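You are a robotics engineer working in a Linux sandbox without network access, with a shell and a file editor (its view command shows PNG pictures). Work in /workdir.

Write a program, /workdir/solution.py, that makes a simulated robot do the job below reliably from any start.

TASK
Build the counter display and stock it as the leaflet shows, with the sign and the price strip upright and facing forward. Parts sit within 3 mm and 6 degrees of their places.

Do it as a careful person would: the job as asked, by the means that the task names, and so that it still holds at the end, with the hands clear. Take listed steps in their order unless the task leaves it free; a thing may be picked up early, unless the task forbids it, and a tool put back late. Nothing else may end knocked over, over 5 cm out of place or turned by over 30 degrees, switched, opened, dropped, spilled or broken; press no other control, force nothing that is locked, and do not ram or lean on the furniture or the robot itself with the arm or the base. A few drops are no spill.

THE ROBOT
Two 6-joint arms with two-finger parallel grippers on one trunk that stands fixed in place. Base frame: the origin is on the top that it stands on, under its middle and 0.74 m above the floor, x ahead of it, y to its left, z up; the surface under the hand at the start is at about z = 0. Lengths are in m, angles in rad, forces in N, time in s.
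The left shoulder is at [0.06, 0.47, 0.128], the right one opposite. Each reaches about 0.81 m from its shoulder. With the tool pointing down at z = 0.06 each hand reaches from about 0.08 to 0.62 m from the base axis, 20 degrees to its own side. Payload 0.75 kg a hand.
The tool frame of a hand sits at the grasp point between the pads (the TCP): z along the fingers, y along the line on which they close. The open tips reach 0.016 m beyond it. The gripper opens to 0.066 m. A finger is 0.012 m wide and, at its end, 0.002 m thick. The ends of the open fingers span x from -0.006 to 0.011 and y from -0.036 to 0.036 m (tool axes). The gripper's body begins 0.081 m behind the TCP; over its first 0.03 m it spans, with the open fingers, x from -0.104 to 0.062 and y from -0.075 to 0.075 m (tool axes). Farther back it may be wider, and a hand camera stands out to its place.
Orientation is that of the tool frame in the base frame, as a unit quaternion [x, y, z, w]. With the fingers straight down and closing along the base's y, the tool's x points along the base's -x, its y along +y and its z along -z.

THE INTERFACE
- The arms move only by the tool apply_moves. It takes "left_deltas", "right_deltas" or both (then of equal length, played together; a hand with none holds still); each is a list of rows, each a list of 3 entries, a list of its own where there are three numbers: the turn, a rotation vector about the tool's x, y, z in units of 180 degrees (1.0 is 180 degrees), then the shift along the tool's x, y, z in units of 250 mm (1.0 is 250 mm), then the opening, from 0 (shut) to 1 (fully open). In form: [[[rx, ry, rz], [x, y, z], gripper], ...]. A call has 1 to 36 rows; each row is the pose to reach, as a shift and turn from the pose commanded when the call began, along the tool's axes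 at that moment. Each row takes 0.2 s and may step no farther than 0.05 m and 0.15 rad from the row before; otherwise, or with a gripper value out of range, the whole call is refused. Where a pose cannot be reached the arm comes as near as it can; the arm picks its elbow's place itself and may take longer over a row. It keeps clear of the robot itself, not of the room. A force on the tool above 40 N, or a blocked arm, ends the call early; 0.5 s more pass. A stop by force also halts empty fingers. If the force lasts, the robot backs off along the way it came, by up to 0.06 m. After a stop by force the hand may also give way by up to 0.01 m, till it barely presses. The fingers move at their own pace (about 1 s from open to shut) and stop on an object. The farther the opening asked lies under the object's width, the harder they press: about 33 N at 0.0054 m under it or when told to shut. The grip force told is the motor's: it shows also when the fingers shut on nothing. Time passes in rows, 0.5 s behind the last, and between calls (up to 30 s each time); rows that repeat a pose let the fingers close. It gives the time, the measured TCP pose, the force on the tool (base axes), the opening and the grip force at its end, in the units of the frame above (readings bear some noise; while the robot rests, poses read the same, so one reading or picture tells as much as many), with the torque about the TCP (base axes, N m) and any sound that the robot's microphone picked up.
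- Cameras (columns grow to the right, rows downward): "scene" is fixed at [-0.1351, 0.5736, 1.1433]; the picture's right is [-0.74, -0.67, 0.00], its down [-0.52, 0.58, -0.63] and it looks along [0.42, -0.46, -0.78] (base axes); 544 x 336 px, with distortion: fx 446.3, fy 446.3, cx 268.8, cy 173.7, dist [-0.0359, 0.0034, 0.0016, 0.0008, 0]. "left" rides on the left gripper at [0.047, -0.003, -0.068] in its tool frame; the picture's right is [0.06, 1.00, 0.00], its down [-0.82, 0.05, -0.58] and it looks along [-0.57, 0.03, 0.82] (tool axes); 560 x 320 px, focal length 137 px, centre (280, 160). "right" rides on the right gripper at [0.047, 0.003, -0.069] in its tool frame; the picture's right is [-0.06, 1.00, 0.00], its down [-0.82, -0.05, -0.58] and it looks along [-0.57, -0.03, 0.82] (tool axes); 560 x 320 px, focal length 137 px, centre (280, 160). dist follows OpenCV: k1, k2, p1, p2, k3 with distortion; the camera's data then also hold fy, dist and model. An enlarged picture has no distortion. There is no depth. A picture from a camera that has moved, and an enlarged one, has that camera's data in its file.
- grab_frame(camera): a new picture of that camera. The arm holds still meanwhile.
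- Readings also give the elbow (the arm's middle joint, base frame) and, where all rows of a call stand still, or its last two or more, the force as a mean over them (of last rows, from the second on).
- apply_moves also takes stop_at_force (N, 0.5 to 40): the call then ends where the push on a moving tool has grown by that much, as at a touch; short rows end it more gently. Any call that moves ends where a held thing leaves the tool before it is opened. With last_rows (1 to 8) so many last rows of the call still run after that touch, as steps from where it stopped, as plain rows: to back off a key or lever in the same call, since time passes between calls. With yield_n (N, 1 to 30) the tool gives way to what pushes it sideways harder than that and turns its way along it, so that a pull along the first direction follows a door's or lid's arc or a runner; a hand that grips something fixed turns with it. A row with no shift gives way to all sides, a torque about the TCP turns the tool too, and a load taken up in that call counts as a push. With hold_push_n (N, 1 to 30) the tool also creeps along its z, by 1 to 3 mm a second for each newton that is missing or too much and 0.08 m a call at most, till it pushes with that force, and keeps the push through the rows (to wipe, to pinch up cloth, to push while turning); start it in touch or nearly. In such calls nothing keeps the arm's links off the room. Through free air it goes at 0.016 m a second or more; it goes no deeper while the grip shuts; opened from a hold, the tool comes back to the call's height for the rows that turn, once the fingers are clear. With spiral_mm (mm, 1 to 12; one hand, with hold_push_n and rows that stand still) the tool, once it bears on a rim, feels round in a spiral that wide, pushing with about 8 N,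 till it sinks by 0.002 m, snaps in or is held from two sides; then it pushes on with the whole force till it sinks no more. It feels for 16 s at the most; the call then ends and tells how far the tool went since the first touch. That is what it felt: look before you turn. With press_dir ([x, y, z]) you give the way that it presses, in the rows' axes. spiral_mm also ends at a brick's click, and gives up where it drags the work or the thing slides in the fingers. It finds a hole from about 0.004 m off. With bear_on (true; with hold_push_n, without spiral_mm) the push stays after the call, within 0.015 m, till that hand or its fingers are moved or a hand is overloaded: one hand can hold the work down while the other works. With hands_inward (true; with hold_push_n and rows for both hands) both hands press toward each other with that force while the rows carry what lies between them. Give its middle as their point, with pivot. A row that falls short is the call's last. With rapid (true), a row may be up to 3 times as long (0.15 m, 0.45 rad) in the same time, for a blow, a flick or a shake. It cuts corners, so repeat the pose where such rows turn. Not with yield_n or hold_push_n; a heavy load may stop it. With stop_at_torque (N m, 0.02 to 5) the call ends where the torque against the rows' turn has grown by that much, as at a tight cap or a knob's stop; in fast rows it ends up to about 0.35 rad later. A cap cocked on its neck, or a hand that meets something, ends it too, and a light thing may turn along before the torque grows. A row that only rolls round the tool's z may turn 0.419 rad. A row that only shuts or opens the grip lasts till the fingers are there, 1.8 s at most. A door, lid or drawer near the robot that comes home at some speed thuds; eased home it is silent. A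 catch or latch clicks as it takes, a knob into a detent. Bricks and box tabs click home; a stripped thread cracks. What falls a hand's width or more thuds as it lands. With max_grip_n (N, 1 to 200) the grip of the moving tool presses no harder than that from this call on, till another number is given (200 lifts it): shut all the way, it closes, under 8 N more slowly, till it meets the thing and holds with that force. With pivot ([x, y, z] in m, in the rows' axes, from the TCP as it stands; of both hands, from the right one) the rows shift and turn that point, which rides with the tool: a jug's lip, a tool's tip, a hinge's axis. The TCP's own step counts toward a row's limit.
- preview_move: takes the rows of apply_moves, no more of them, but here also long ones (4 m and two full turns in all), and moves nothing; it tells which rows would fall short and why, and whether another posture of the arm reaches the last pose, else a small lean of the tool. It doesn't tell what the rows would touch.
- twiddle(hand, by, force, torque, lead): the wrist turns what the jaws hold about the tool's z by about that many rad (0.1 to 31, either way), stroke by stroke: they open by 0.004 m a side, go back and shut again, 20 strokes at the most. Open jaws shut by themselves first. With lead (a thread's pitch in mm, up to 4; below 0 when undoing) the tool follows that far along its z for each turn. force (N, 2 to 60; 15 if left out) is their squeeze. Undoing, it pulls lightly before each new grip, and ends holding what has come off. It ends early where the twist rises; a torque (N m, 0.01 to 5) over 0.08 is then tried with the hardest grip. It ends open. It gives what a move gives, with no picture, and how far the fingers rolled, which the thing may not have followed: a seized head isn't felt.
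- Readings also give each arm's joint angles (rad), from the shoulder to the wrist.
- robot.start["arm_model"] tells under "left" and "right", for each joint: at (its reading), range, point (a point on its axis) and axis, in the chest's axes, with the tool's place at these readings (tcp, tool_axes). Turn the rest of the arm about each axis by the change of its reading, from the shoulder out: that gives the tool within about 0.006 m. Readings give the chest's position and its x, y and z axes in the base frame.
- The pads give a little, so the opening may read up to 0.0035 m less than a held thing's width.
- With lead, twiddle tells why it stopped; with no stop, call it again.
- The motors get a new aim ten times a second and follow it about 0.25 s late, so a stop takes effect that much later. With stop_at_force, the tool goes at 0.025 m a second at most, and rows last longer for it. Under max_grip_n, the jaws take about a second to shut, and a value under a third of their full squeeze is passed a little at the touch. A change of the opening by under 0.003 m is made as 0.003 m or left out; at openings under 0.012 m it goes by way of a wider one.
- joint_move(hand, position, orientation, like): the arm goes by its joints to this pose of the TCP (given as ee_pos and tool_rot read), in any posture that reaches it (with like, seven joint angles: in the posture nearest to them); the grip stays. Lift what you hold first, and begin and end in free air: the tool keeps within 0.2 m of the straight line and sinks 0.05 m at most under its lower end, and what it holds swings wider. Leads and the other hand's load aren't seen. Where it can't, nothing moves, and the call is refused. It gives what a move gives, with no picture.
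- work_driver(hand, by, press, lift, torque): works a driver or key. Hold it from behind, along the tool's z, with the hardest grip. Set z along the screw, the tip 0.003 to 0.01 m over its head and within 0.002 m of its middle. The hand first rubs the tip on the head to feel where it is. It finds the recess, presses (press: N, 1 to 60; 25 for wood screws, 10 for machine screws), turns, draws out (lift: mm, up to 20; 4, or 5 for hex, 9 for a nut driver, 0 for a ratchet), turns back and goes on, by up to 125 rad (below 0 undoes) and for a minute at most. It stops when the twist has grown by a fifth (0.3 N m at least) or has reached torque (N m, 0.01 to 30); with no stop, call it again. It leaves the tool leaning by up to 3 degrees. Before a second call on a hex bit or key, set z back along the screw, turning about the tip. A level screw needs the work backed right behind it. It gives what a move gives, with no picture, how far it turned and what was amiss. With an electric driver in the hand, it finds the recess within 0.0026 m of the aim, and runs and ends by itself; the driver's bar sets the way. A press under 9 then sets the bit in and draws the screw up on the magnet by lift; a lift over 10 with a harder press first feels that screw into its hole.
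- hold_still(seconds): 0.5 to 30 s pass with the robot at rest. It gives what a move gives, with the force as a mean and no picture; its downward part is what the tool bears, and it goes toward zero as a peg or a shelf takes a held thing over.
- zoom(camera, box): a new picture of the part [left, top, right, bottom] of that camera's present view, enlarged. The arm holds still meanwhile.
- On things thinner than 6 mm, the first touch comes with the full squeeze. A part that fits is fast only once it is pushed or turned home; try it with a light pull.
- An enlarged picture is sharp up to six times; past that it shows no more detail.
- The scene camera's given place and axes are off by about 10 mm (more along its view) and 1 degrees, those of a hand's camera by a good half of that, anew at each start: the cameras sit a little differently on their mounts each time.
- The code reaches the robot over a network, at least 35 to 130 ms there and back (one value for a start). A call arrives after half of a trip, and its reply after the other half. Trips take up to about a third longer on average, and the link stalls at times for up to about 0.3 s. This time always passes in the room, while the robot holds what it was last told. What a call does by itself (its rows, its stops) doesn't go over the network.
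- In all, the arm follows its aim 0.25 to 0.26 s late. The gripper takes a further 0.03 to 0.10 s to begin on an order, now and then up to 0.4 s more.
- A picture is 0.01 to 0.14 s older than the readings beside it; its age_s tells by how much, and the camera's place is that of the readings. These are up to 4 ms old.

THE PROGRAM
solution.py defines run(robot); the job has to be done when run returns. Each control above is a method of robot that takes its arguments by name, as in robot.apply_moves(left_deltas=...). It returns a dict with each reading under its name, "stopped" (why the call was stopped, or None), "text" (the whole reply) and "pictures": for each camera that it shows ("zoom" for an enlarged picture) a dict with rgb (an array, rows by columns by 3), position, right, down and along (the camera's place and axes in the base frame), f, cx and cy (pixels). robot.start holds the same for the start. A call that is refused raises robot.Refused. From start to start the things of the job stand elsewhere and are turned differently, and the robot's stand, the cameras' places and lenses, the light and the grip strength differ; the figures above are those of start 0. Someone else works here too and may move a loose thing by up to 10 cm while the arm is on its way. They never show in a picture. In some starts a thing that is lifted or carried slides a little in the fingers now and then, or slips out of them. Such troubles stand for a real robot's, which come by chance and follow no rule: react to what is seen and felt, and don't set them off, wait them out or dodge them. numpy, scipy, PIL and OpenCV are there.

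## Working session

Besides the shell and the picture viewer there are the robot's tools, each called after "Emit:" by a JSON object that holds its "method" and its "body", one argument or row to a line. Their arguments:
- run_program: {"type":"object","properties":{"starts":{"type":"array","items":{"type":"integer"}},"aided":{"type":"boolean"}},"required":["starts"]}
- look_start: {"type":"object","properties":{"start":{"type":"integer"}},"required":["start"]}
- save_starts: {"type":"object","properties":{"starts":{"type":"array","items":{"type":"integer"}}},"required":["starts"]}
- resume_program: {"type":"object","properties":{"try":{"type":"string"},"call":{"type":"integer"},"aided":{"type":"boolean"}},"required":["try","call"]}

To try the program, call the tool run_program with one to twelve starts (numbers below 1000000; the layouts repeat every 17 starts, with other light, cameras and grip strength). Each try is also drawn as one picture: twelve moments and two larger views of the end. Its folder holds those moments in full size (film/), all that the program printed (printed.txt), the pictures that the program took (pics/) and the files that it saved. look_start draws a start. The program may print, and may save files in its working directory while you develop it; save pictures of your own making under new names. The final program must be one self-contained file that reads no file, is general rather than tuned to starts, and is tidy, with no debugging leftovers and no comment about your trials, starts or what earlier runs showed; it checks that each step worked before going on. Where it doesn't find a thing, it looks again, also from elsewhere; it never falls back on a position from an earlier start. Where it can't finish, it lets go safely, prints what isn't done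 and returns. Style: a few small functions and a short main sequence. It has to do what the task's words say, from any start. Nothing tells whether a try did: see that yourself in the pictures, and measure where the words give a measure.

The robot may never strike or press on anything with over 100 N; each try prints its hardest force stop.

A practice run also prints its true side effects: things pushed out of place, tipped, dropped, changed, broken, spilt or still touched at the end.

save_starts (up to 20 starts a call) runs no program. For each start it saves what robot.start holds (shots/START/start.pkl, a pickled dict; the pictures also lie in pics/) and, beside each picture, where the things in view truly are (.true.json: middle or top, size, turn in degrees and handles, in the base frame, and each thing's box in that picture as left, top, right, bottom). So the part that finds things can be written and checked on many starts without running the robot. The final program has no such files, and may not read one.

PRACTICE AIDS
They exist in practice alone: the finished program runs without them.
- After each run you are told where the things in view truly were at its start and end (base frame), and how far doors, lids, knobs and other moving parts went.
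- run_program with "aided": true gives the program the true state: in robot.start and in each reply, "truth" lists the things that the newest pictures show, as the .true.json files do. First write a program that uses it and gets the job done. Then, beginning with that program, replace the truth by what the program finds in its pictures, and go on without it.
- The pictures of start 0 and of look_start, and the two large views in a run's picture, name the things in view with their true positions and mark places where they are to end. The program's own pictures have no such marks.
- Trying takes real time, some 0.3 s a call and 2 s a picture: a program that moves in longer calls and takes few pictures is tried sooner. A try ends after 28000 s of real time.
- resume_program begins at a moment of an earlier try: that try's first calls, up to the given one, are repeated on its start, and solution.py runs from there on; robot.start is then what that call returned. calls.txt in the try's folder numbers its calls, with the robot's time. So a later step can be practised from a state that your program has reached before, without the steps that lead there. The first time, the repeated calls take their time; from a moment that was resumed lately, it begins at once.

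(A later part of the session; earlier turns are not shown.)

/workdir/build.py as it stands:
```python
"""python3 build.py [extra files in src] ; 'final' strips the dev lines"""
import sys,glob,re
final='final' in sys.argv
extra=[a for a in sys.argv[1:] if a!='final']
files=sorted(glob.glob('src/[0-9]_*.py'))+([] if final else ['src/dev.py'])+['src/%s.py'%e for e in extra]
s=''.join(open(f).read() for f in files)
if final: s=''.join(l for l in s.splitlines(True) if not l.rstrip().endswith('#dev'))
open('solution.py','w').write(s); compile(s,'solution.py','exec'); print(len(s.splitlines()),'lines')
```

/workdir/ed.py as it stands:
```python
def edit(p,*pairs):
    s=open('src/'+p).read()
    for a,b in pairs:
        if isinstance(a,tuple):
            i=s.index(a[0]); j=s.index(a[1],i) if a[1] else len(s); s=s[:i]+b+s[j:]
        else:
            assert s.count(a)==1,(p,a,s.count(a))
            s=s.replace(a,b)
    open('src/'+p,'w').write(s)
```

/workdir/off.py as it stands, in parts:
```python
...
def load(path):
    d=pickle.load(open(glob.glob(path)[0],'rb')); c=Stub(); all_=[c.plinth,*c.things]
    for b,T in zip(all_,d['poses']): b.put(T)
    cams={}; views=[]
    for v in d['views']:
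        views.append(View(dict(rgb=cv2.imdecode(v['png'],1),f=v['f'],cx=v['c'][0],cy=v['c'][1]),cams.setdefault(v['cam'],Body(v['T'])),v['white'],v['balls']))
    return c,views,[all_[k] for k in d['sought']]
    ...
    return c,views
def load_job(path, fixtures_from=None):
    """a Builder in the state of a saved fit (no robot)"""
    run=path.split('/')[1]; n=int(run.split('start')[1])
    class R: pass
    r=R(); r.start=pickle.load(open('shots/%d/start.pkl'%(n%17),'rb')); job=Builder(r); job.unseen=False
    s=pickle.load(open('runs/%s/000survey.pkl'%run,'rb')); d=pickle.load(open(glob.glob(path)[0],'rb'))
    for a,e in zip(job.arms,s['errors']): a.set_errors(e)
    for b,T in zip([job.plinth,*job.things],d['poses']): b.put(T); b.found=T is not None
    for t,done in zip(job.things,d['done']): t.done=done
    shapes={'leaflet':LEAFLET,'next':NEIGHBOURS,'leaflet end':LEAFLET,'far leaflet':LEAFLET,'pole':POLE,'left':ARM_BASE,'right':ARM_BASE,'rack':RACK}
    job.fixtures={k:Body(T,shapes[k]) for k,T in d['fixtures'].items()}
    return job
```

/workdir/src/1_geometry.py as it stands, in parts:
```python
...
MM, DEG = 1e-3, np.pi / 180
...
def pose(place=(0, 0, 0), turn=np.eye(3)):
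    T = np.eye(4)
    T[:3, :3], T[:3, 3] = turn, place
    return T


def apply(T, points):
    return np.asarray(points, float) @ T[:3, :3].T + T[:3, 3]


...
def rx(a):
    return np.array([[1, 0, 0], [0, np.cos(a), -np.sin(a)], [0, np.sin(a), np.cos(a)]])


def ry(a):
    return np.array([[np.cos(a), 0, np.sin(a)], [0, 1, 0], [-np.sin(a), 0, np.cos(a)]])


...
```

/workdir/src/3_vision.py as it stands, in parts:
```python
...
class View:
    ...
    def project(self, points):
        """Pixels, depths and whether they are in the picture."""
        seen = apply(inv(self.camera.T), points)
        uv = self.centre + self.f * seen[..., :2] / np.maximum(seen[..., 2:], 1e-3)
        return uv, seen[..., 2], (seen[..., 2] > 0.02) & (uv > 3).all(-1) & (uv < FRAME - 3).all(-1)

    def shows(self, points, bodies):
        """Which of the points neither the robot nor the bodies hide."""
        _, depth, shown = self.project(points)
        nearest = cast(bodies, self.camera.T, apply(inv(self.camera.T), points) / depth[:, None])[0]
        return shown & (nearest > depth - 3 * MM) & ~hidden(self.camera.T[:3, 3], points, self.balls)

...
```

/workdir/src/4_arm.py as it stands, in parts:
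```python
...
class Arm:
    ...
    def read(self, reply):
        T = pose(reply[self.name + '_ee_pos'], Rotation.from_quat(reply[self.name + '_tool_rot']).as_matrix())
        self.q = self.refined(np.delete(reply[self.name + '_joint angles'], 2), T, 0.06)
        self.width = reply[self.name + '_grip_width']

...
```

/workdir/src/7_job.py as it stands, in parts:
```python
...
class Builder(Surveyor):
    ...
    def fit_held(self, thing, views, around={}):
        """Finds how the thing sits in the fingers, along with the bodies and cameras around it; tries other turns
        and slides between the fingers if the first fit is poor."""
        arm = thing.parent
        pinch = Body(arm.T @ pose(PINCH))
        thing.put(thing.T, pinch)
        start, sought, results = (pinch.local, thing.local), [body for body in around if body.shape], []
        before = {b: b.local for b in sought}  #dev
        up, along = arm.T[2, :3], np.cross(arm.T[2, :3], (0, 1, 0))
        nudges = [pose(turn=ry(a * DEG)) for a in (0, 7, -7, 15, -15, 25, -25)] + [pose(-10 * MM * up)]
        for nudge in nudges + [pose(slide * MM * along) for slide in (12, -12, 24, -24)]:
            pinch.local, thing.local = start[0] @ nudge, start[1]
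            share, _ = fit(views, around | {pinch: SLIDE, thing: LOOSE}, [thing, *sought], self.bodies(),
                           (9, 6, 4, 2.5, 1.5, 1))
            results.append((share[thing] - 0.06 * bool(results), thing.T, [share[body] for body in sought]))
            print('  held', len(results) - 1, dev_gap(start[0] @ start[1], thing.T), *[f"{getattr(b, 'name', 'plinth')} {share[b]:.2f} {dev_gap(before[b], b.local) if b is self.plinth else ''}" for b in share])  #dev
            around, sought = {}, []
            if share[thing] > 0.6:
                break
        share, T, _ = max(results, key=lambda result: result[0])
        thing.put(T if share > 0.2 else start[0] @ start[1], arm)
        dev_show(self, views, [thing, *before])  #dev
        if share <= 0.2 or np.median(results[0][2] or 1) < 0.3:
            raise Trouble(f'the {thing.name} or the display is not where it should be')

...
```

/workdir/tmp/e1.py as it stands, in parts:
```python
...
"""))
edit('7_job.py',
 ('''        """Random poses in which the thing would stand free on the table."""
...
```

```bash
cd /workdir && cat > tmp/e3.py <<'E'
exec(open('ed.py').read())
edit('7_job.py',
 ("""        nudges = [pose(turn=ry(a * DEG)) for a in (0, 7, -7, 15, -15, 25, -25)] + [pose(-10 * MM * up)]
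        for nudge in nudges + [pose(slide * MM * along) for slide in (12, -12, 24, -24)]:
""", """        turns = [ry(a * DEG) for a in (0, 7, -7, 15, -15, 25, -25)] + [rx(6 * DEG), rx(-6 * DEG)]
        slides = [-10 * MM * up] + [slide * MM * along for slide in (12, -12, 24, -24)]
        for nudge in [pose(turn=turn) for turn in turns] + [pose(slide) for slide in slides]:
"""))
E
python3 - < tmp/e3.py; python3 build.py
cat > tmp/t2.py <<'E'
exec(open('off.py').read())
tiles=[]
runs=sorted(glob.glob('runs/02[5-7]_start*'),key=lambda r:(int(r.split('start')[1])%17,r))
for r in runs:
    c,views,_=load(r+'/000survey.pkl'); d=pickle.load(open(sorted(glob.glob(r+'/001*.pkl'))[0],'rb')); F=d['fixtures']['leaflet']
    us=np.arange(90,220,0.55); vs=np.arange(135,35,-0.55)
    P=np.stack(np.broadcast_arrays(0,-us[None,:],vs[:,None]),-1)*MM@ry(30*DEG).T
    X=apply(F,P); best=None
    for v in views:
        uv,depth,shown=v.project(X); sc=(shown.mean()*v.shows(X[::20,::20].reshape(-1,3),[]).mean())**3*cv2.contourArea(uv[[0,0,-1,-1],[0,-1,-1,0]].astype(np.float32))
        if best is None or sc>best[0]: best=sc,v,uv
    uv=(best[2]-0.5).astype(np.float32); im=cv2.remap(best[1].rgb,uv[...,0],uv[...,1],cv2.INTER_CUBIC)[...,::-1].copy()
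    cv2.putText(im,r.split('start')[1],(2,14),0,0.5,(255,0,255),2); tiles.append(im)
tiles+= [tiles[0]*0]*(-len(tiles)%6)
cv2.imwrite('tmp/m.png',np.vstack([np.hstack(tiles[i:i+6]) for i in range(0,len(tiles),6)]))
E
python3 - < tmp/t2.py
```

```text
1645 lines
```

View /workdir/tmp/m.png

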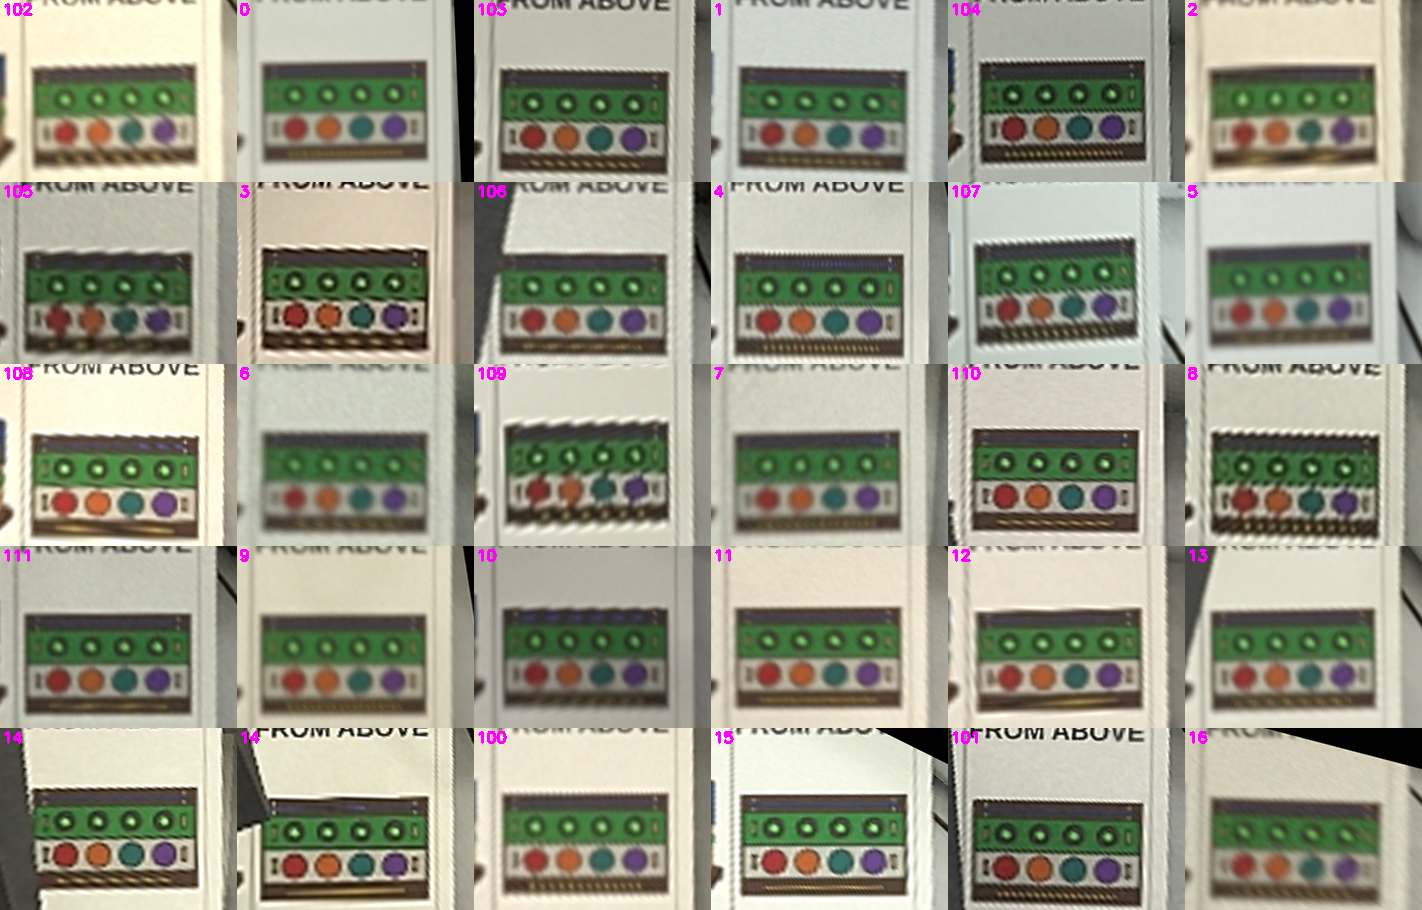

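```bash
cd /workdir
cat > chk.py <<'E'
"""python3 - NNN < chk.py : true end errors of a batch, from the saved result text"""
E
ls runs/027_start9 | grep -v pkl
```

```text
calls.txt
film
film.png
log.txt
pics
printed.txt
solution.py
```

Emit:
{"method": "run_program", "body": {
  "starts": [112,113,114,115,116,117,118,119,120,121,122,123]
}}

```text
start 112: the program ran to its end; ended at 1461 s after 760 calls; force stops 0; side effects: none; picture: runs/028_start112/film.png
truly, at the start (base frame, m): stepped side middle [0.301, 0.261, 0.076], turned 0.0 degrees; stepped side middle [0.371, 0.261, 0.076], turned 0.0 degrees; blue header sign middle [0.441, 0.265, 0.047], turned -90.0 degrees; yellow price strip middle [0.241, 0.265, 0.022], turned -90.0 degrees; white step board middle [0.07, -0.284, 0.007], turned 129.0 degrees; green step board middle [0.286, -0.331, 0.007], turned -94.0 degrees; red balm jar middle [0.364, -0.34, 0.017], turned -98.0 degrees; sealed spray middle [0.452, 0.062, 0.039], turned 11.0 degrees; orange balm jar middle [0.124, -0.015, 0.017], turned -15.0 degrees; sealed spray middle [0.515, -0.054, 0.039], turned -19.0 degrees; teal balm jar middle [0.32, -0.504, 0.017], turned -33.0 degrees; sealed spray middle [0.182, -0.05, 0.039], turned -102.0 degrees; purple balm jar middle [0.445, -0.155, 0.017], turned 60.0 degrees; sealed spray middle [0.418, -0.225, 0.039], turned -84.0 degrees; display plinth middle [0.316, -0.02, 0.01], turned -90.0 degrees; display leaflet middle [0.597, -0.347, 0.133], turned -90.0 degrees
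truly, at the end (base frame, m): stepped side middle [0.327, -0.125, 0.078], turned -90.0 degrees; stepped side middle [0.328, 0.085, 0.078], turned -90.0 degrees; blue header sign middle [0.377, -0.02, 0.153], turned -90.0 degrees; yellow price strip middle [0.252, -0.02, 0.024], turned -90.0 degrees; white step board middle [0.292, -0.02, 0.049], turned -90.0 degrees; green step board middle [0.342, -0.02, 0.089], turned -90.0 degrees; red balm jar middle [0.292, 0.056, 0.064], turned 101.0 degrees; sealed spray middle [0.343, 0.054, 0.126], turned 92.0 degrees; orange balm jar middle [0.293, 0.006, 0.064], turned -115.0 degrees; sealed spray middle [0.342, -0.045, 0.126], turned -13.0 degrees; teal balm jar middle [0.292, -0.044, 0.064], turned 168.0 degrees; sealed spray middle [0.342, 0.005, 0.126], turned -170.0 degrees; purple balm jar middle [0.292, -0.094, 0.064], turned 10.0 degrees; sealed spray middle [0.341, -0.094, 0.126], turned -124.0 degrees; spindle middle [0.436, 0.6, 0.048], turned 90.0 degrees; green crossbar middle [0.336, 0.63, 0.008], turned -86.0 degrees
Trouble: the red jar is not where it was

start 113: the program ran to its end; ended at 1323 s after 706 calls; force stops 0; side effects: none; picture: runs/028_start113/film.png
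truly, at the start (base frame, m): stepped side middle [0.301, 0.361, 0.076], turned 0.0 degrees; stepped side middle [0.371, 0.361, 0.076], turned 0.0 degrees; blue header sign middle [0.441, 0.365, 0.047], turned -90.0 degrees; yellow price strip middle [0.241, 0.365, 0.022], turned -90.0 degrees; white step board middle [0.138, -0.184, 0.007], turned -127.0 degrees; green step board middle [0.306, -0.2, 0.007], turned -88.0 degrees; red balm jar middle [0.405, -0.127, 0.017], turned 107.0 degrees; sealed spray middle [0.376, -0.206, 0.039], turned -143.0 degrees; orange balm jar middle [0.101, 0.066, 0.017], turned 148.0 degrees; sealed spray middle [0.509, 0.174, 0.039], turned 100.0 degrees; teal balm jar middle [0.377, -0.28, 0.017], turned 174.0 degrees; sealed spray middle [0.473, 0.105, 0.039], turned -152.0 degrees; purple balm jar middle [0.215, -0.348, 0.017], turned -74.0 degrees; sealed spray middle [0.43, -0.245, 0.039], turned 89.0 degrees; display plinth middle [0.316, 0.08, 0.01], turned -90.0 degrees; display leaflet middle [0.559, -0.206, 0.133], turned -90.0 degrees
truly, at the end (base frame, m): stepped side middle [0.328, -0.025, 0.078], turned -90.0 degrees; stepped side middle [0.327, 0.185, 0.078], turned -90.0 degrees; blue header sign middle [0.378, 0.081, 0.153], turned -90.0 degrees; yellow price strip middle [0.252, 0.079, 0.024], turned -90.0 degrees; white step board middle [0.293, 0.081, 0.049], turned 90.0 degrees; green step board middle [0.342, 0.08, 0.089], turned 90.0 degrees; red balm jar middle [0.293, 0.156, 0.064], turned 130.0 degrees; sealed spray middle [0.344, 0.055, 0.126], turned -60.0 degrees; orange balm jar middle [0.292, 0.105, 0.064], turned -65.0 degrees; sealed spray middle [0.343, 0.154, 0.126], turned 174.0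 degrees; teal balm jar middle [0.293, 0.057, 0.064], turned -43.0 degrees; sealed spray middle [0.344, 0.105, 0.126], turned -9.0 degrees; purple balm jar middle [0.294, 0.006, 0.064], turned 135.0 degrees; sealed spray middle [0.343, 0.006, 0.126], turned -157.0 degrees; blue coupling middle [0.311, -0.612, 0.008], turned 90.0 degrees; spindle middle [0.436, 0.7, 0.048], turned 90.0 degrees

start 114: the program ran to its end; ended at 1383 s after 711 calls; force stops 0; side effects: none; picture: runs/028_start114/film.png
truly, at the start (base frame, m): stepped side middle [0.301, 0.261, 0.076], turned 0.0 degrees; stepped side middle [0.371, 0.261, 0.076], turned 0.0 degrees; blue header sign middle [0.441, 0.265, 0.047], turned -90.0 degrees; yellow price strip middle [0.241, 0.265, 0.022], turned -90.0 degrees; white step board middle [0.095, -0.174, 0.007], turned 77.0 degrees; green step board middle [0.306, -0.29, 0.007], turned -87.0 degrees; red balm jar middle [0.405, -0.389, 0.017], turned -2.0 degrees; sealed spray middle [0.498, 0.007, 0.039], turned -83.0 degrees; orange balm jar middle [0.191, 0.058, 0.017], turned -101.0 degrees; sealed spray middle [0.563, 0.033, 0.039], turned 151.0 degrees; teal balm jar middle [0.441, -0.459, 0.017], turned -75.0 degrees; sealed spray middle [0.441, -0.009, 0.039], turned -76.0 degrees; purple balm jar middle [0.43, -0.276, 0.017], turned -15.0 degrees; sealed spray middle [0.227, -0.405, 0.039], turned 69.0 degrees; display plinth middle [0.316, -0.02, 0.01], turned -90.0 degrees; display leaflet middle [0.585, -0.29, 0.133], turned -89.0 degrees
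truly, at the end (base frame, m): stepped side middle [0.327, -0.126, 0.078], turned -90.0 degrees; stepped side middle [0.325, 0.085, 0.078], turned -90.0 degrees; blue header sign middle [0.376, -0.019, 0.153], turned -89.0 degrees; yellow price strip middle [0.251, -0.021, 0.024], turned -89.0 degrees; white step board middle [0.289, -0.021, 0.049], turned -90.0 degrees; green step board middle [0.34, -0.02, 0.089], turned 90.0 degrees; red balm jar middle [0.289, 0.054, 0.064], turned 151.0 degrees; sealed spray middle [0.341, -0.045, 0.126], turned 0.0 degrees; orange balm jar middle [0.289, 0.005, 0.064], turned -162.0 degrees; sealed spray middle [0.339, 0.004, 0.126], turned -144.0 degrees; teal balm jar middle [0.289, -0.045, 0.064], turned 33.0 degrees; sealed spray middle [0.339, 0.056, 0.126], turned -143.0 degrees; purple balm jar middle [0.291, -0.095, 0.064], turned 33.0 degrees; sealed spray middle [0.34, -0.096, 0.126], turned -84.0 degrees; spindle middle [0.436, 0.6, 0.048], turned 90.0 degrees; green crossbar middle [0.336, 0.63, 0.008], turned -86.0 degrees

start 115: the program ran to its end; ended at 1416 s after 749 calls; force stops 0; side effects: none; picture: runs/028_start115/film.png
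truly, at the start (base frame, m): stepped side middle [0.301, 0.261, 0.076], turned 0.0 degrees; stepped side middle [0.371, 0.261, 0.076], turned 0.0 degrees; blue header sign middle [0.441, 0.265, 0.047], turned -90.0 degrees; yellow price strip middle [0.241, 0.265, 0.022], turned -90.0 degrees; white step board middle [0.224, -0.284, 0.007], turned -93.0 degrees; green step board middle [0.307, -0.345, 0.007], turned -91.0 degrees; red balm jar middle [0.08, -0.274, 0.017], turned -157.0 degrees; sealed spray middle [0.574, 0.037, 0.039], turned 55.0 degrees; orange balm jar middle [0.448, 0.026, 0.017], turned 4.0 degrees; sealed spray middle [0.443, -0.234, 0.039], turned -64.0 degrees; teal balm jar middle [0.434, -0.488, 0.017], turned 33.0 degrees; sealed spray middle [0.462, 0.099, 0.039], turned -90.0 degrees; purple balm jar middle [0.455, -0.173, 0.017], turned -83.0 degrees; sealed spray middle [0.4, -0.414, 0.039], turned -135.0 degrees; display plinth middle [0.316, -0.02, 0.01], turned -90.0 degrees; display leaflet middle [0.593, -0.339, 0.133], turned -89.0 degrees
truly, at the end (base frame, m): stepped side middle [0.328, -0.125, 0.078], turned -90.0 degrees; stepped side middle [0.328, 0.085, 0.078], turned -90.0 degrees; blue header sign middle [0.378, -0.021, 0.153], turned -90.0 degrees; yellow price strip middle [0.252, -0.02, 0.024], turned -90.0 degrees; white step board middle [0.293, -0.019, 0.049], turned -90.0 degrees; green step board middle [0.343, -0.019, 0.089], turned 90.0 degrees; red balm jar middle [0.294, 0.057, 0.064], turned 47.0 degrees; sealed spray middle [0.344, 0.006, 0.126], turned 148.0 degrees; orange balm jar middle [0.294, 0.007, 0.064], turned 147.0 degrees; sealed spray middle [0.344, -0.044, 0.126], turned -129.0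 degrees; teal balm jar middle [0.294, -0.043, 0.064], turned 177.0 degrees; sealed spray middle [0.344, 0.055, 0.126], turned -6.0 degrees; purple balm jar middle [0.294, -0.093, 0.064], turned -120.0 degrees; sealed spray middle [0.343, -0.093, 0.126], turned 19.0 degrees; spindle middle [0.436, 0.6, 0.048], turned 90.0 degrees; green crossbar middle [0.336, 0.63, 0.008], turned -86.0 degrees

start 116: the program ran to its end; ended at 1348 s after 712 calls; force stops 0; side effects: none; picture: runs/028_start116/film.png
truly, at the start (base frame, m): stepped side middle [0.351, 0.311, 0.076], turned 0.0 degrees; stepped side middle [0.421, 0.311, 0.076], turned 0.0 degrees; blue header sign middle [0.491, 0.315, 0.047], turned -90.0 degrees; yellow price strip middle [0.291, 0.315, 0.022], turned -90.0 degrees; white step board middle [0.23, -0.275, 0.007], turned -93.0 degrees; green step board middle [0.142, -0.189, 0.007], turned 89.0 degrees; red balm jar middle [0.375, -0.226, 0.017], turned -10.0 degrees; sealed spray middle [0.316, -0.168, 0.039], turned -6.0 degrees; orange balm jar middle [0.312, -0.331, 0.017], turned -121.0 degrees; sealed spray middle [0.514, 0.113, 0.039], turned -46.0 degrees; teal balm jar middle [0.383, -0.364, 0.017], turned 81.0 degrees; sealed spray middle [0.509, 0.043, 0.039], turned 106.0 degrees; purple balm jar middle [0.431, -0.15, 0.017], turned 70.0 degrees; sealed spray middle [0.455, -0.235, 0.039], turned 121.0 degrees; display plinth middle [0.366, 0.03, 0.01], turned -90.0 degrees; display leaflet middle [0.641, -0.295, 0.133], turned -89.0 degrees
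truly, at the end (base frame, m): stepped side middle [0.38, -0.077, 0.078], turned -90.0 degrees; stepped side middle [0.378, 0.133, 0.078], turned -90.0 degrees; blue header sign middle [0.429, 0.03, 0.153], turned -90.0 degrees; yellow price strip middle [0.303, 0.028, 0.024], turned -89.0 degrees; white step board middle [0.344, 0.028, 0.049], turned -90.0 degrees; green step board middle [0.392, 0.028, 0.089], turned 90.0 degrees; red balm jar middle [0.344, 0.103, 0.064], turned 50.0 degrees; sealed spray middle [0.393, 0.004, 0.126], turned 56.0 degrees; orange balm jar middle [0.344, 0.053, 0.064], turned 79.0 degrees; sealed spray middle [0.392, 0.103, 0.126], turned 34.0 degrees; teal balm jar middle [0.344, 0.004, 0.064], turned -89.0 degrees; sealed spray middle [0.391, 0.053, 0.126], turned -114.0 degrees; purple balm jar middle [0.345, -0.046, 0.064], turned 11.0 degrees; sealed spray middle [0.394, -0.047, 0.126], turned -98.0 degrees; blue coupling middle [0.361, -0.662, 0.008], turned 90.0 degrees; spindle middle [0.486, 0.65, 0.048], turned 90.0 degrees

start 117: the program ran to its end; ended at 1978 s after 901 calls; force stops 0; side effects: none; picture: runs/028_start117/film.png
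truly, at the start (base frame, m): stepped side middle [0.301, 0.261, 0.076], turned 0.0 degrees; stepped side middle [0.371, 0.261, 0.076], turned 0.0 degrees; blue header sign middle [0.441, 0.265, 0.047], turned -90.0 degrees; yellow price strip middle [0.241, 0.265, 0.022], turned -90.0 degrees; white step board middle [0.23, -0.302, 0.007], turned -94.0 degrees; green step board middle [0.316, -0.3, 0.007], turned -88.0 degrees; red balm jar middle [0.404, -0.267, 0.017], turned 18.0 degrees; sealed spray middle [0.487, 0.031, 0.039], turned -160.0 degrees; orange balm jar middle [0.415, -0.409, 0.017], turned -11.0 degrees; sealed spray middle [0.153, -0.259, 0.039], turned -73.0 degrees; teal balm jar middle [0.361, -0.478, 0.017], turned -117.0 degrees; sealed spray middle [0.389, -0.352, 0.039], turned -2.0 degrees; purple balm jar middle [0.089, -0.207, 0.017], turned 134.0 degrees; sealed spray middle [0.438, -0.118, 0.039], turned 137.0 degrees; display plinth middle [0.316, -0.02, 0.01], turned -90.0 degrees; display leaflet middle [0.587, -0.32, 0.133], turned -90.0 degrees
truly, at the end (base frame, m): stepped side middle [0.326, -0.124, 0.078], turned -90.0 degrees; stepped side middle [0.327, 0.086, 0.078], turned -90.0 degrees; blue header sign middle [0.377, -0.02, 0.153], turned -90.0 degrees; yellow price strip middle [0.252, -0.019, 0.024], turned -90.0 degrees; white step board middle [0.266, -0.171, 0.018], turned 5.0 degrees; green step board middle [0.341, -0.019, 0.089], turned 90.0 degrees; red balm jar middle [0.404, -0.267, 0.017], turned 18.0 degrees; sealed spray middle [0.342, 0.056, 0.126], turned -100.0 degrees; orange balm jar middle [0.415, -0.409, 0.017], turned -11.0 degrees; sealed spray middle [0.341, -0.044, 0.126], turned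 146.0 degrees; teal balm jar middle [0.361, -0.478, 0.017], turned -117.0 degrees; sealed spray middle [0.341, -0.094, 0.126], turned 158.0 degrees; purple balm jar middle [0.089, -0.207, 0.017], turned 134.0 degrees; sealed spray middle [0.341, 0.007, 0.126], turned 76.0 degrees; spindle middle [0.436, 0.6, 0.048], turned 90.0 degrees; green crossbar middle [0.336, 0.63, 0.008], turned -86.0 degrees
Trouble: the right arm was stopped: stopped in row 13 (right hand): the held thing left the tool; the commanded pose is now the measured one
Trouble: neither arm can take the white board to its place
Trouble: neither arm can take the white board to its place
Trouble: neither arm can take the white board to its place
Trouble: the white board has not been found

start 118: the program ran to its end; ended at 1283 s after 668 calls; force stops 0; side effects: none; picture: runs/028_start118/film.png
truly, at the start (base frame, m): stepped side middle [0.301, 0.361, 0.076], turned 0.0 degrees; stepped side middle [0.371, 0.361, 0.076], turned 0.0 degrees; blue header sign middle [0.441, 0.365, 0.047], turned -90.0 degrees; yellow price strip middle [0.241, 0.365, 0.022], turned -90.0 degrees; white step board middle [0.204, -0.213, 0.007], turned -74.0 degrees; green step board middle [0.306, -0.2, 0.007], turned -88.0 degrees; red balm jar middle [0.172, -0.046, 0.017], turned -161.0 degrees; sealed spray middle [0.499, 0.051, 0.039], turned 90.0 degrees; orange balm jar middle [0.176, 0.114, 0.017], turned 100.0 degrees; sealed spray middle [0.437, -0.056, 0.039], turned 151.0 degrees; teal balm jar middle [0.42, -0.259, 0.017], turned 152.0 degrees; sealed spray middle [0.404, -0.194, 0.039], turned 100.0 degrees; purple balm jar middle [0.426, -0.329, 0.017], turned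 -45.0 degrees; sealed spray middle [0.38, -0.094, 0.039], turned 68.0 degrees; display plinth middle [0.316, 0.08, 0.01], turned -90.0 degrees; display leaflet middle [0.583, -0.211, 0.133], turned -92.0 degrees
truly, at the end (base frame, m): stepped side middle [0.328, -0.024, 0.078], turned -90.0 degrees; stepped side middle [0.328, 0.185, 0.078], turned -90.0 degrees; blue header sign middle [0.378, 0.081, 0.153], turned -90.0 degrees; yellow price strip middle [0.252, 0.081, 0.024], turned -90.0 degrees; white step board middle [0.292, 0.081, 0.049], turned -90.0 degrees; green step board middle [0.342, 0.081, 0.089], turned 90.0 degrees; red balm jar middle [0.292, 0.155, 0.064], turned -70.0 degrees; sealed spray middle [0.342, 0.156, 0.126], turned 170.0 degrees; orange balm jar middle [0.291, 0.106, 0.064], turned 20.0 degrees; sealed spray middle [0.343, 0.106, 0.126], turned -109.0 degrees; teal balm jar middle [0.293, 0.057, 0.064], turned -67.0 degrees; sealed spray middle [0.343, 0.005, 0.126], turned 180.0 degrees; purple balm jar middle [0.293, 0.006, 0.064], turned 85.0 degrees; sealed spray middle [0.343, 0.055, 0.126], turned 38.0 degrees; blue coupling middle [0.311, -0.612, 0.008], turned 90.0 degrees; black plug middle [0.421, -0.615, 0.007], turned 90.0 degrees

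start 119: the program ran to its end; ended at 1574 s after 811 calls; force stops 0; side effects: none; picture: runs/028_start119/film.png
truly, at the start (base frame, m): stepped side middle [0.351, 0.211, 0.076], turned 0.0 degrees; stepped side middle [0.421, 0.211, 0.076], turned 0.0 degrees; blue header sign middle [0.491, 0.215, 0.047], turned -90.0 degrees; yellow price strip middle [0.291, 0.215, 0.022], turned -90.0 degrees; white step board middle [0.275, -0.361, 0.007], turned -90.0 degrees; green step board middle [0.357, -0.357, 0.007], turned -86.0 degrees; red balm jar middle [0.52, -0.027, 0.017], turned -156.0 degrees; sealed spray middle [0.597, -0.049, 0.039], turned 31.0 degrees; orange balm jar middle [0.089, -0.102, 0.017], turned 78.0 degrees; sealed spray middle [0.508, -0.115, 0.039], turned -76.0 degrees; teal balm jar middle [0.452, -0.466, 0.017], turned -98.0 degrees; sealed spray middle [0.461, -0.55, 0.039], turned -166.0 degrees; purple balm jar middle [0.468, -0.283, 0.017], turned -47.0 degrees; sealed spray middle [0.184, -0.191, 0.039], turned -44.0 degrees; display plinth middle [0.366, -0.07, 0.01], turned -90.0 degrees; display leaflet middle [0.648, -0.365, 0.133], turned -89.0 degrees
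truly, at the end (base frame, m): stepped side middle [0.38, -0.176, 0.078], turned -90.0 degrees; stepped side middle [0.38, 0.034, 0.078], turned -90.0 degrees; blue header sign middle [0.43, -0.072, 0.153], turned -90.0 degrees; yellow price strip middle [0.304, -0.072, 0.024], turned -90.0 degrees; white step board middle [0.345, -0.071, 0.049], turned 90.0 degrees; green step board middle [0.394, -0.071, 0.089], turned -90.0 degrees; red balm jar middle [0.346, 0.004, 0.064], turned 171.0 degrees; sealed spray middle [0.395, -0.096, 0.126], turned -42.0 degrees; orange balm jar middle [0.345, -0.045, 0.064], turned -105.0 degrees; sealed spray middle [0.394, 0.003, 0.126], turned 89.0 degrees; teal balm jar middle [0.345, -0.096, 0.064], turned 39.0 degrees; sealed spray middle [0.395, -0.146, 0.126], turned -19.0 degrees; purple balm jar middle [0.346, -0.146, 0.064], turned -100.0 degrees; sealed spray middle [0.394, -0.046, 0.126], turned 104.0 degrees; green crossbar middle [0.386, 0.58, 0.008], turned -86.0 degrees; spindle middle [0.486, 0.55, 0.048], turned 90.0 degrees
Trouble: the white board is not where it was

start 120: the program ran to its end; ended at 1488 s after 765 calls; force stops 0; side effects: none; picture: runs/028_start120/film.png
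truly, at the start (base frame, m): stepped side middle [0.351, 0.211, 0.076], turned 0.0 degrees; stepped side middle [0.421, 0.211, 0.076], turned 0.0 degrees; blue header sign middle [0.491, 0.215, 0.047], turned -90.0 degrees; yellow price strip middle [0.291, 0.215, 0.022], turned -90.0 degrees; white step board middle [0.234, -0.365, 0.007], turned 113.0 degrees; green step board middle [0.381, -0.353, 0.007], turned -102.0 degrees; red balm jar middle [0.189, -0.093, 0.017], turned -31.0 degrees; sealed spray middle [0.475, -0.444, 0.039], turned 137.0 degrees; orange balm jar middle [0.517, 0.035, 0.017], turned 65.0 degrees; sealed spray middle [0.515, -0.029, 0.039], turned 50.0 degrees; teal balm jar middle [0.518, -0.101, 0.017], turned -139.0 degrees; sealed spray middle [0.487, -0.371, 0.039], turned -63.0 degrees; purple balm jar middle [0.488, -0.239, 0.017], turned -109.0 degrees; sealed spray middle [0.37, -0.515, 0.039], turned -171.0 degrees; display plinth middle [0.366, -0.07, 0.01], turned -90.0 degrees; display leaflet middle [0.645, -0.356, 0.133], turned -92.0 degrees
truly, at the end (base frame, m): stepped side middle [0.38, -0.174, 0.078], turned -90.0 degrees; stepped side middle [0.379, 0.036, 0.078], turned -90.0 degrees; blue header sign middle [0.429, -0.07, 0.153], turned -90.0 degrees; yellow price strip middle [0.304, -0.069, 0.024], turned -90.0 degrees; white step board middle [0.344, -0.069, 0.049], turned -90.0 degrees; green step board middle [0.394, -0.068, 0.089], turned 90.0 degrees; red balm jar middle [0.345, 0.005, 0.064], turned 73.0 degrees; sealed spray middle [0.395, -0.093, 0.126], turned -80.0 degrees; orange balm jar middle [0.344, -0.044, 0.064], turned 155.0 degrees; sealed spray middle [0.395, 0.007, 0.126], turned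 42.0 degrees; teal balm jar middle [0.345, -0.094, 0.064], turned -115.0 degrees; sealed spray middle [0.395, -0.042, 0.126], turned 60.0 degrees; purple balm jar middle [0.346, -0.144, 0.064], turned -124.0 degrees; sealed spray middle [0.396, -0.144, 0.126], turned 42.0 degrees; green crossbar middle [0.386, 0.58, 0.008], turned -86.0 degrees; spindle middle [0.486, 0.55, 0.048], turned 90.0 degrees

start 121: the program ran to its end; ended at 1263 s after 656 calls; force stops 0; side effects: none; picture: runs/028_start121/film.png
truly, at the start (base frame, m): stepped side middle [0.301, 0.311, 0.076], turned 0.0 degrees; stepped side middle [0.371, 0.311, 0.076], turned 0.0 degrees; blue header sign middle [0.441, 0.315, 0.047], turned -90.0 degrees; yellow price strip middle [0.241, 0.315, 0.022], turned -90.0 degrees; white step board middle [0.255, -0.292, 0.007], turned -98.0 degrees; green step board middle [0.362, -0.247, 0.007], turned -93.0 degrees; red balm jar middle [0.053, -0.268, 0.017], turned 117.0 degrees; sealed spray middle [0.558, -0.013, 0.039], turned 83.0 degrees; orange balm jar middle [0.36, -0.47, 0.017], turned 11.0 degrees; sealed spray middle [0.429, -0.397, 0.039], turned 155.0 degrees; teal balm jar middle [0.086, -0.163, 0.017], turned 98.0 degrees; sealed spray middle [0.151, -0.045, 0.039], turned -164.0 degrees; purple balm jar middle [0.451, -0.216, 0.017], turned 5.0 degrees; sealed spray middle [0.481, 0.037, 0.039], turned -147.0 degrees; display plinth middle [0.316, 0.03, 0.01], turned -90.0 degrees; display leaflet middle [0.594, -0.275, 0.133], turned -89.0 degrees
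truly, at the end (base frame, m): stepped side middle [0.328, -0.075, 0.078], turned -90.0 degrees; stepped side middle [0.328, 0.135, 0.078], turned -90.0 degrees; blue header sign middle [0.377, 0.029, 0.153], turned -90.0 degrees; yellow price strip middle [0.252, 0.029, 0.024], turned -90.0 degrees; white step board middle [0.293, 0.031, 0.049], turned -90.0 degrees; green step board middle [0.342, 0.03, 0.089], turned -90.0 degrees; red balm jar middle [0.293, 0.106, 0.064], turned -23.0 degrees; sealed spray middle [0.343, 0.005, 0.126], turned 174.0 degrees; orange balm jar middle [0.293, 0.057, 0.064], turned -139.0 degrees; sealed spray middle [0.343, -0.045, 0.126], turned -56.0 degrees; teal balm jar middle [0.292, 0.007, 0.064], turned -52.0 degrees; sealed spray middle [0.341, 0.105, 0.126], turned -83.0 degrees; purple balm jar middle [0.293, -0.043, 0.064], turned 45.0 degrees; sealed spray middle [0.342, 0.056, 0.126], turned -7.0 degrees; spindle middle [0.436, 0.65, 0.048], turned 90.0 degrees; green crossbar middle [0.336, 0.68, 0.008], turned -86.0 degrees

start 122: the program ran to its end; ended at 1279 s after 679 calls; force stops 0; side effects: none; picture: runs/028_start122/film.png
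truly, at the start (base frame, m): stepped side middle [0.251, 0.361, 0.076], turned 0.0 degrees; stepped side middle [0.321, 0.361, 0.076], turned 0.0 degrees; blue header sign middle [0.391, 0.365, 0.047], turned -90.0 degrees; yellow price strip middle [0.191, 0.365, 0.022], turned -90.0 degrees; white step board middle [0.04, -0.195, 0.007], turned 101.0 degrees; green step board middle [0.256, -0.2, 0.007], turned -88.0 degrees; red balm jar middle [0.389, -0.008, 0.017], turned 35.0 degrees; sealed spray middle [0.396, 0.182, 0.039], turned -56.0 degrees; orange balm jar middle [0.409, 0.061, 0.017], turned 157.0 degrees; sealed spray middle [0.149, -0.137, 0.039], turned 172.0 degrees; teal balm jar middle [0.376, -0.287, 0.017], turned -30.0 degrees; sealed spray middle [0.381, -0.391, 0.039], turned -71.0 degrees; purple balm jar middle [0.249, -0.374, 0.017], turned -151.0 degrees; sealed spray middle [0.171, -0.214, 0.039], turned -34.0 degrees; display plinth middle [0.266, 0.08, 0.01], turned -90.0 degrees; display leaflet middle [0.533, -0.223, 0.133], turned -90.0 degrees
truly, at the end (base frame, m): stepped side middle [0.278, -0.024, 0.078], turned -90.0 degrees; stepped side middle [0.278, 0.185, 0.078], turned -90.0 degrees; blue header sign middle [0.327, 0.08, 0.153], turned -90.0 degrees; yellow price strip middle [0.202, 0.08, 0.024], turned -90.0 degrees; white step board middle [0.242, 0.081, 0.049], turned 90.0 degrees; green step board middle [0.291, 0.081, 0.089], turned -90.0 degrees; red balm jar middle [0.242, 0.155, 0.064], turned 18.0 degrees; sealed spray middle [0.292, 0.157, 0.126], turned 87.0 degrees; orange balm jar middle [0.242, 0.106, 0.064], turned -50.0 degrees; sealed spray middle [0.291, 0.107, 0.126], turned 35.0 degrees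; teal balm jar middle [0.243, 0.057, 0.064], turned 113.0 degrees; sealed spray middle [0.291, 0.006, 0.126], turned 62.0 degrees; purple balm jar middle [0.242, 0.006, 0.064], turned 62.0 degrees; sealed spray middle [0.291, 0.056, 0.126], turned -170.0 degrees; blue coupling middle [0.261, -0.612, 0.008], turned 90.0 degrees; spindle middle [0.386, 0.7, 0.048], turned 90.0 degrees

start 123: the program ran to its end; ended at 1343 s after 731 calls; force stops 0; side effects: none; picture: runs/028_start123/film.png
truly, at the start (base frame, m): stepped side middle [0.351, 0.211, 0.076], turned 0.0 degrees; stepped side middle [0.421, 0.211, 0.076], turned 0.0 degrees; blue header sign middle [0.491, 0.215, 0.047], turned -90.0 degrees; yellow price strip middle [0.291, 0.215, 0.022], turned -90.0 degrees; white step board middle [0.22, -0.371, 0.007], turned 118.0 degrees; green step board middle [0.35, -0.351, 0.007], turned -89.0 degrees; red balm jar middle [0.497, -0.102, 0.017], turned 94.0 degrees; sealed spray middle [0.461, -0.315, 0.039], turned -71.0 degrees; orange balm jar middle [0.561, 0.075, 0.017], turned -52.0 degrees; sealed spray middle [0.162, -0.171, 0.039], turned 55.0 degrees; teal balm jar middle [0.476, -0.538, 0.017], turned 114.0 degrees; sealed spray middle [0.465, -0.372, 0.039], turned 14.0 degrees; purple balm jar middle [0.487, -0.237, 0.017], turned 168.0 degrees; sealed spray middle [0.479, -0.428, 0.039], turned -142.0 degrees; display plinth middle [0.366, -0.07, 0.01], turned -90.0 degrees
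truly, at the end (base frame, m): stepped side middle [0.377, -0.176, 0.078], turned -90.0 degrees; stepped side middle [0.377, 0.034, 0.078], turned -90.0 degrees; blue header sign middle [0.427, -0.071, 0.153], turned -90.0 degrees; yellow price strip middle [0.302, -0.07, 0.024], turned -90.0 degrees; white step board middle [0.342, -0.071, 0.049], turned -90.0 degrees; green step board middle [0.392, -0.071, 0.089], turned 90.0 degrees; red balm jar middle [0.343, 0.004, 0.064], turned -76.0 degrees; sealed spray middle [0.393, -0.047, 0.126], turned -22.0 degrees; orange balm jar middle [0.343, -0.047, 0.064], turned 8.0 degrees; sealed spray middle [0.391, 0.004, 0.126], turned -166.0 degrees; teal balm jar middle [0.343, -0.096, 0.064], turned -126.0 degrees; sealed spray middle [0.392, -0.097, 0.126], turned 154.0 degrees; purple balm jar middle [0.343, -0.146, 0.064], turned 118.0 degrees; sealed spray middle [0.392, -0.147, 0.126], turned -12.0 degrees; green crossbar middle [0.386, 0.58, 0.008], turned -86.0 degrees; white plunger middle [0.296, 0.67, 0.018], turned 90.0 degrees
```

```bash
cd /workdir; grep -n "left the tool" -B10 -A4 runs/028_start117/log.txt | cut -c1-170;  grep -E "white|Trouble" runs/028_start117/log.txt | sed -n 4,60p | cut -c1-130 | grep -v held
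```

```text
198- 540 pick look 0.48 [1.0 -0.2 0.4 | -0.0 0.0 -0.0]
199- 540       #026pick
200- 541 pick look 0.87 [-0.3 0.1 0.5 | 0.0 0.0 0.2]
201- 541       #027pick
202- 543 pick look 0.97 [-0.0 0.2 -0.2 | 0.0 0.0 0.0]
203- 543       #028pick
204- 545 grip 0.0474 [-0.7 0.2 -0.6 | 0.1 -0.2 -0.1]
205- 548   held 0 [-0.4 0.3 -2.3 | -0.0 0.3 -0.4] white board 0.74 
206- 548       #029fit
207- 555 ! [] [ 0.923  0.01   1.58   0.042  1.532 -0.581] [ 1.11   0.541  1.173  0.025  1.448 -0.476]
208: 555 Trouble: the right arm was stopped: stopped in row 13 (right hand): the held thing left the tool; the commanded pose is now the measured one
209- 639       #030survey
210- 641    seek white board 0.3 0.02 [ 0.223 -0.306  0.001]
211- 641    seek white board 0.15 0.13 [ 0.512 -0.276  0.   ]
212- 641    seek white board 0.15 0.13 [ 0.512 -0.236  0.   ]
 202    seek white board 0.18 0.12 [ 0.22  -0.284  0.   ]
 284   at white board (array([-0.086, -0.282,  0.007]), 'up 1.00')
 528 == white board right 0.21 direct 0.21 tilt 0 [ 0.  0. 10.] None
 641    seek white board 0.3 0.02 [ 0.223 -0.306  0.001]
 641    seek white board 0.15 0.13 [ 0.512 -0.276  0.   ]
 641    seek white board 0.15 0.13 [ 0.512 -0.236  0.   ]
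 641    seek white board 0.13 0.12 [ 0.512 -0.296  0.   ]
 642    seek white board 0.13 0.12 [ 0.512 -0.352  0.   ]
 642    seek white board 0.15 0.06 [ 0.283 -0.025  0.043]
 666   at white board (array([ 0.203, -0.255,  0.007]), 'up 1.00')
 715 Trouble: neither arm can take the white board to its place
 824    seek white board 0.3 0.13 [ 0.511 -0.28   0.   ]
 825    seek white board 0.19 0.13 [ 0.512 -0.236  0.   ]
 825    seek white board 0.17 0.11 [ 0.512 -0.312  0.   ]
 825    seek white board 0.16 0.1 [ 0.512 -0.412  0.   ]
 826    seek white board 0.15 0.11 [ 0.512 -0.264  0.   ]
 862   at white board (array([ 0.202, -0.255,  0.008]), 'up 1.00')
 928 Trouble: neither arm can take the white board to its place
1029    seek white board 0.3 0.13 [ 0.509 -0.28   0.001]
1031    seek white board 0.15 0.11 [ 0.512 -0.236  0.   ]
1031    seek white board 0.15 0.1 [ 0.512 -0.296  0.   ]
1032    seek white board 0.14 0.09 [ 0.512 -0.412  0.   ]
1032    seek white board 0.13 0.08 [ 0.512 -0.328  0.   ]
1066   at white board (array([ 0.204, -0.258,  0.008]), 'up 1.00')
1115 Trouble: neither arm can take the white board to its place
1236    seek white board 0.3 0.1 [ 0.512 -0.283  0.001]
1236    seek white board 0.16 0.08 [ 0.512 -0.408  0.   ]
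1236    seek white board 0.16 0.05 [0.616 0.508 0.   ]
1236    seek white board 0.15 0.06 [ 0.612 -0.504  0.   ]
1236    seek white board 0.14 0.05 [0.484 0.576 0.   ]
1268   at white board NOT FOUND
1279 Trouble: the white board has not been found
1387    seek white board 0.3 0.13 [ 0.512 -0.283  0.001]
1388    seek white board 0.16 0.08 [0.56 0.52 0.  ]
1388    seek white board 0.14 0.09 [ 0.508 -0.424  0.   ]
1388    seek white board 0.13 0.05 [0.616 0.444 0.   ]
1388    seek white board 0.12 0.09 [0.58  0.556 0.   ]
1388    seek white board 0.15 0.07 [ 0.282 -0.025  0.042]
1416   at white board (array([ 0.202, -0.259,  0.008]), 'up 1.00')
1475 Trouble: neither arm can take the white board to its place
1583    seek white board 0.3 0.12 [ 0.509 -0.284  0.002]
1585    seek white board 0.23 0.05 [0.616 0.568 0.   ]
1586    seek white board 0.22 0.12 [ 0.512 -0.328  0.   ]
1586    seek white board 0.21 0.11 [ 0.512 -0.264  0.   ]
1587    seek white board 0.21 0.13 [ 0.512 -0.236  0.   ]
1627   at white board (array([ 0.202, -0.26 ,  0.008]), 'up 1.00')
1742 Trouble: the price strip has not been found
1833 Trouble: the plinth is not to be seen
1917    seek white board 0.3 0.16 [ 0.508 -0.285  0.002]
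1918    seek white board 0.2 0.13 [ 0.512 -0.24   0.   ]
1918    seek white board 0.17 0.13 [ 0.512 -0.272  0.   ]
1918    seek white board 0.17 0.12 [ 0.512 -0.324  0.   ]
1918    seek white board 0.16 0.13 [ 0.512 -0.352  0.   ]
1936   at white board (array([ 0.2  , -0.26 ,  0.008]), 'up 1.00')
2444 Not done: the white board is not in its place.
```

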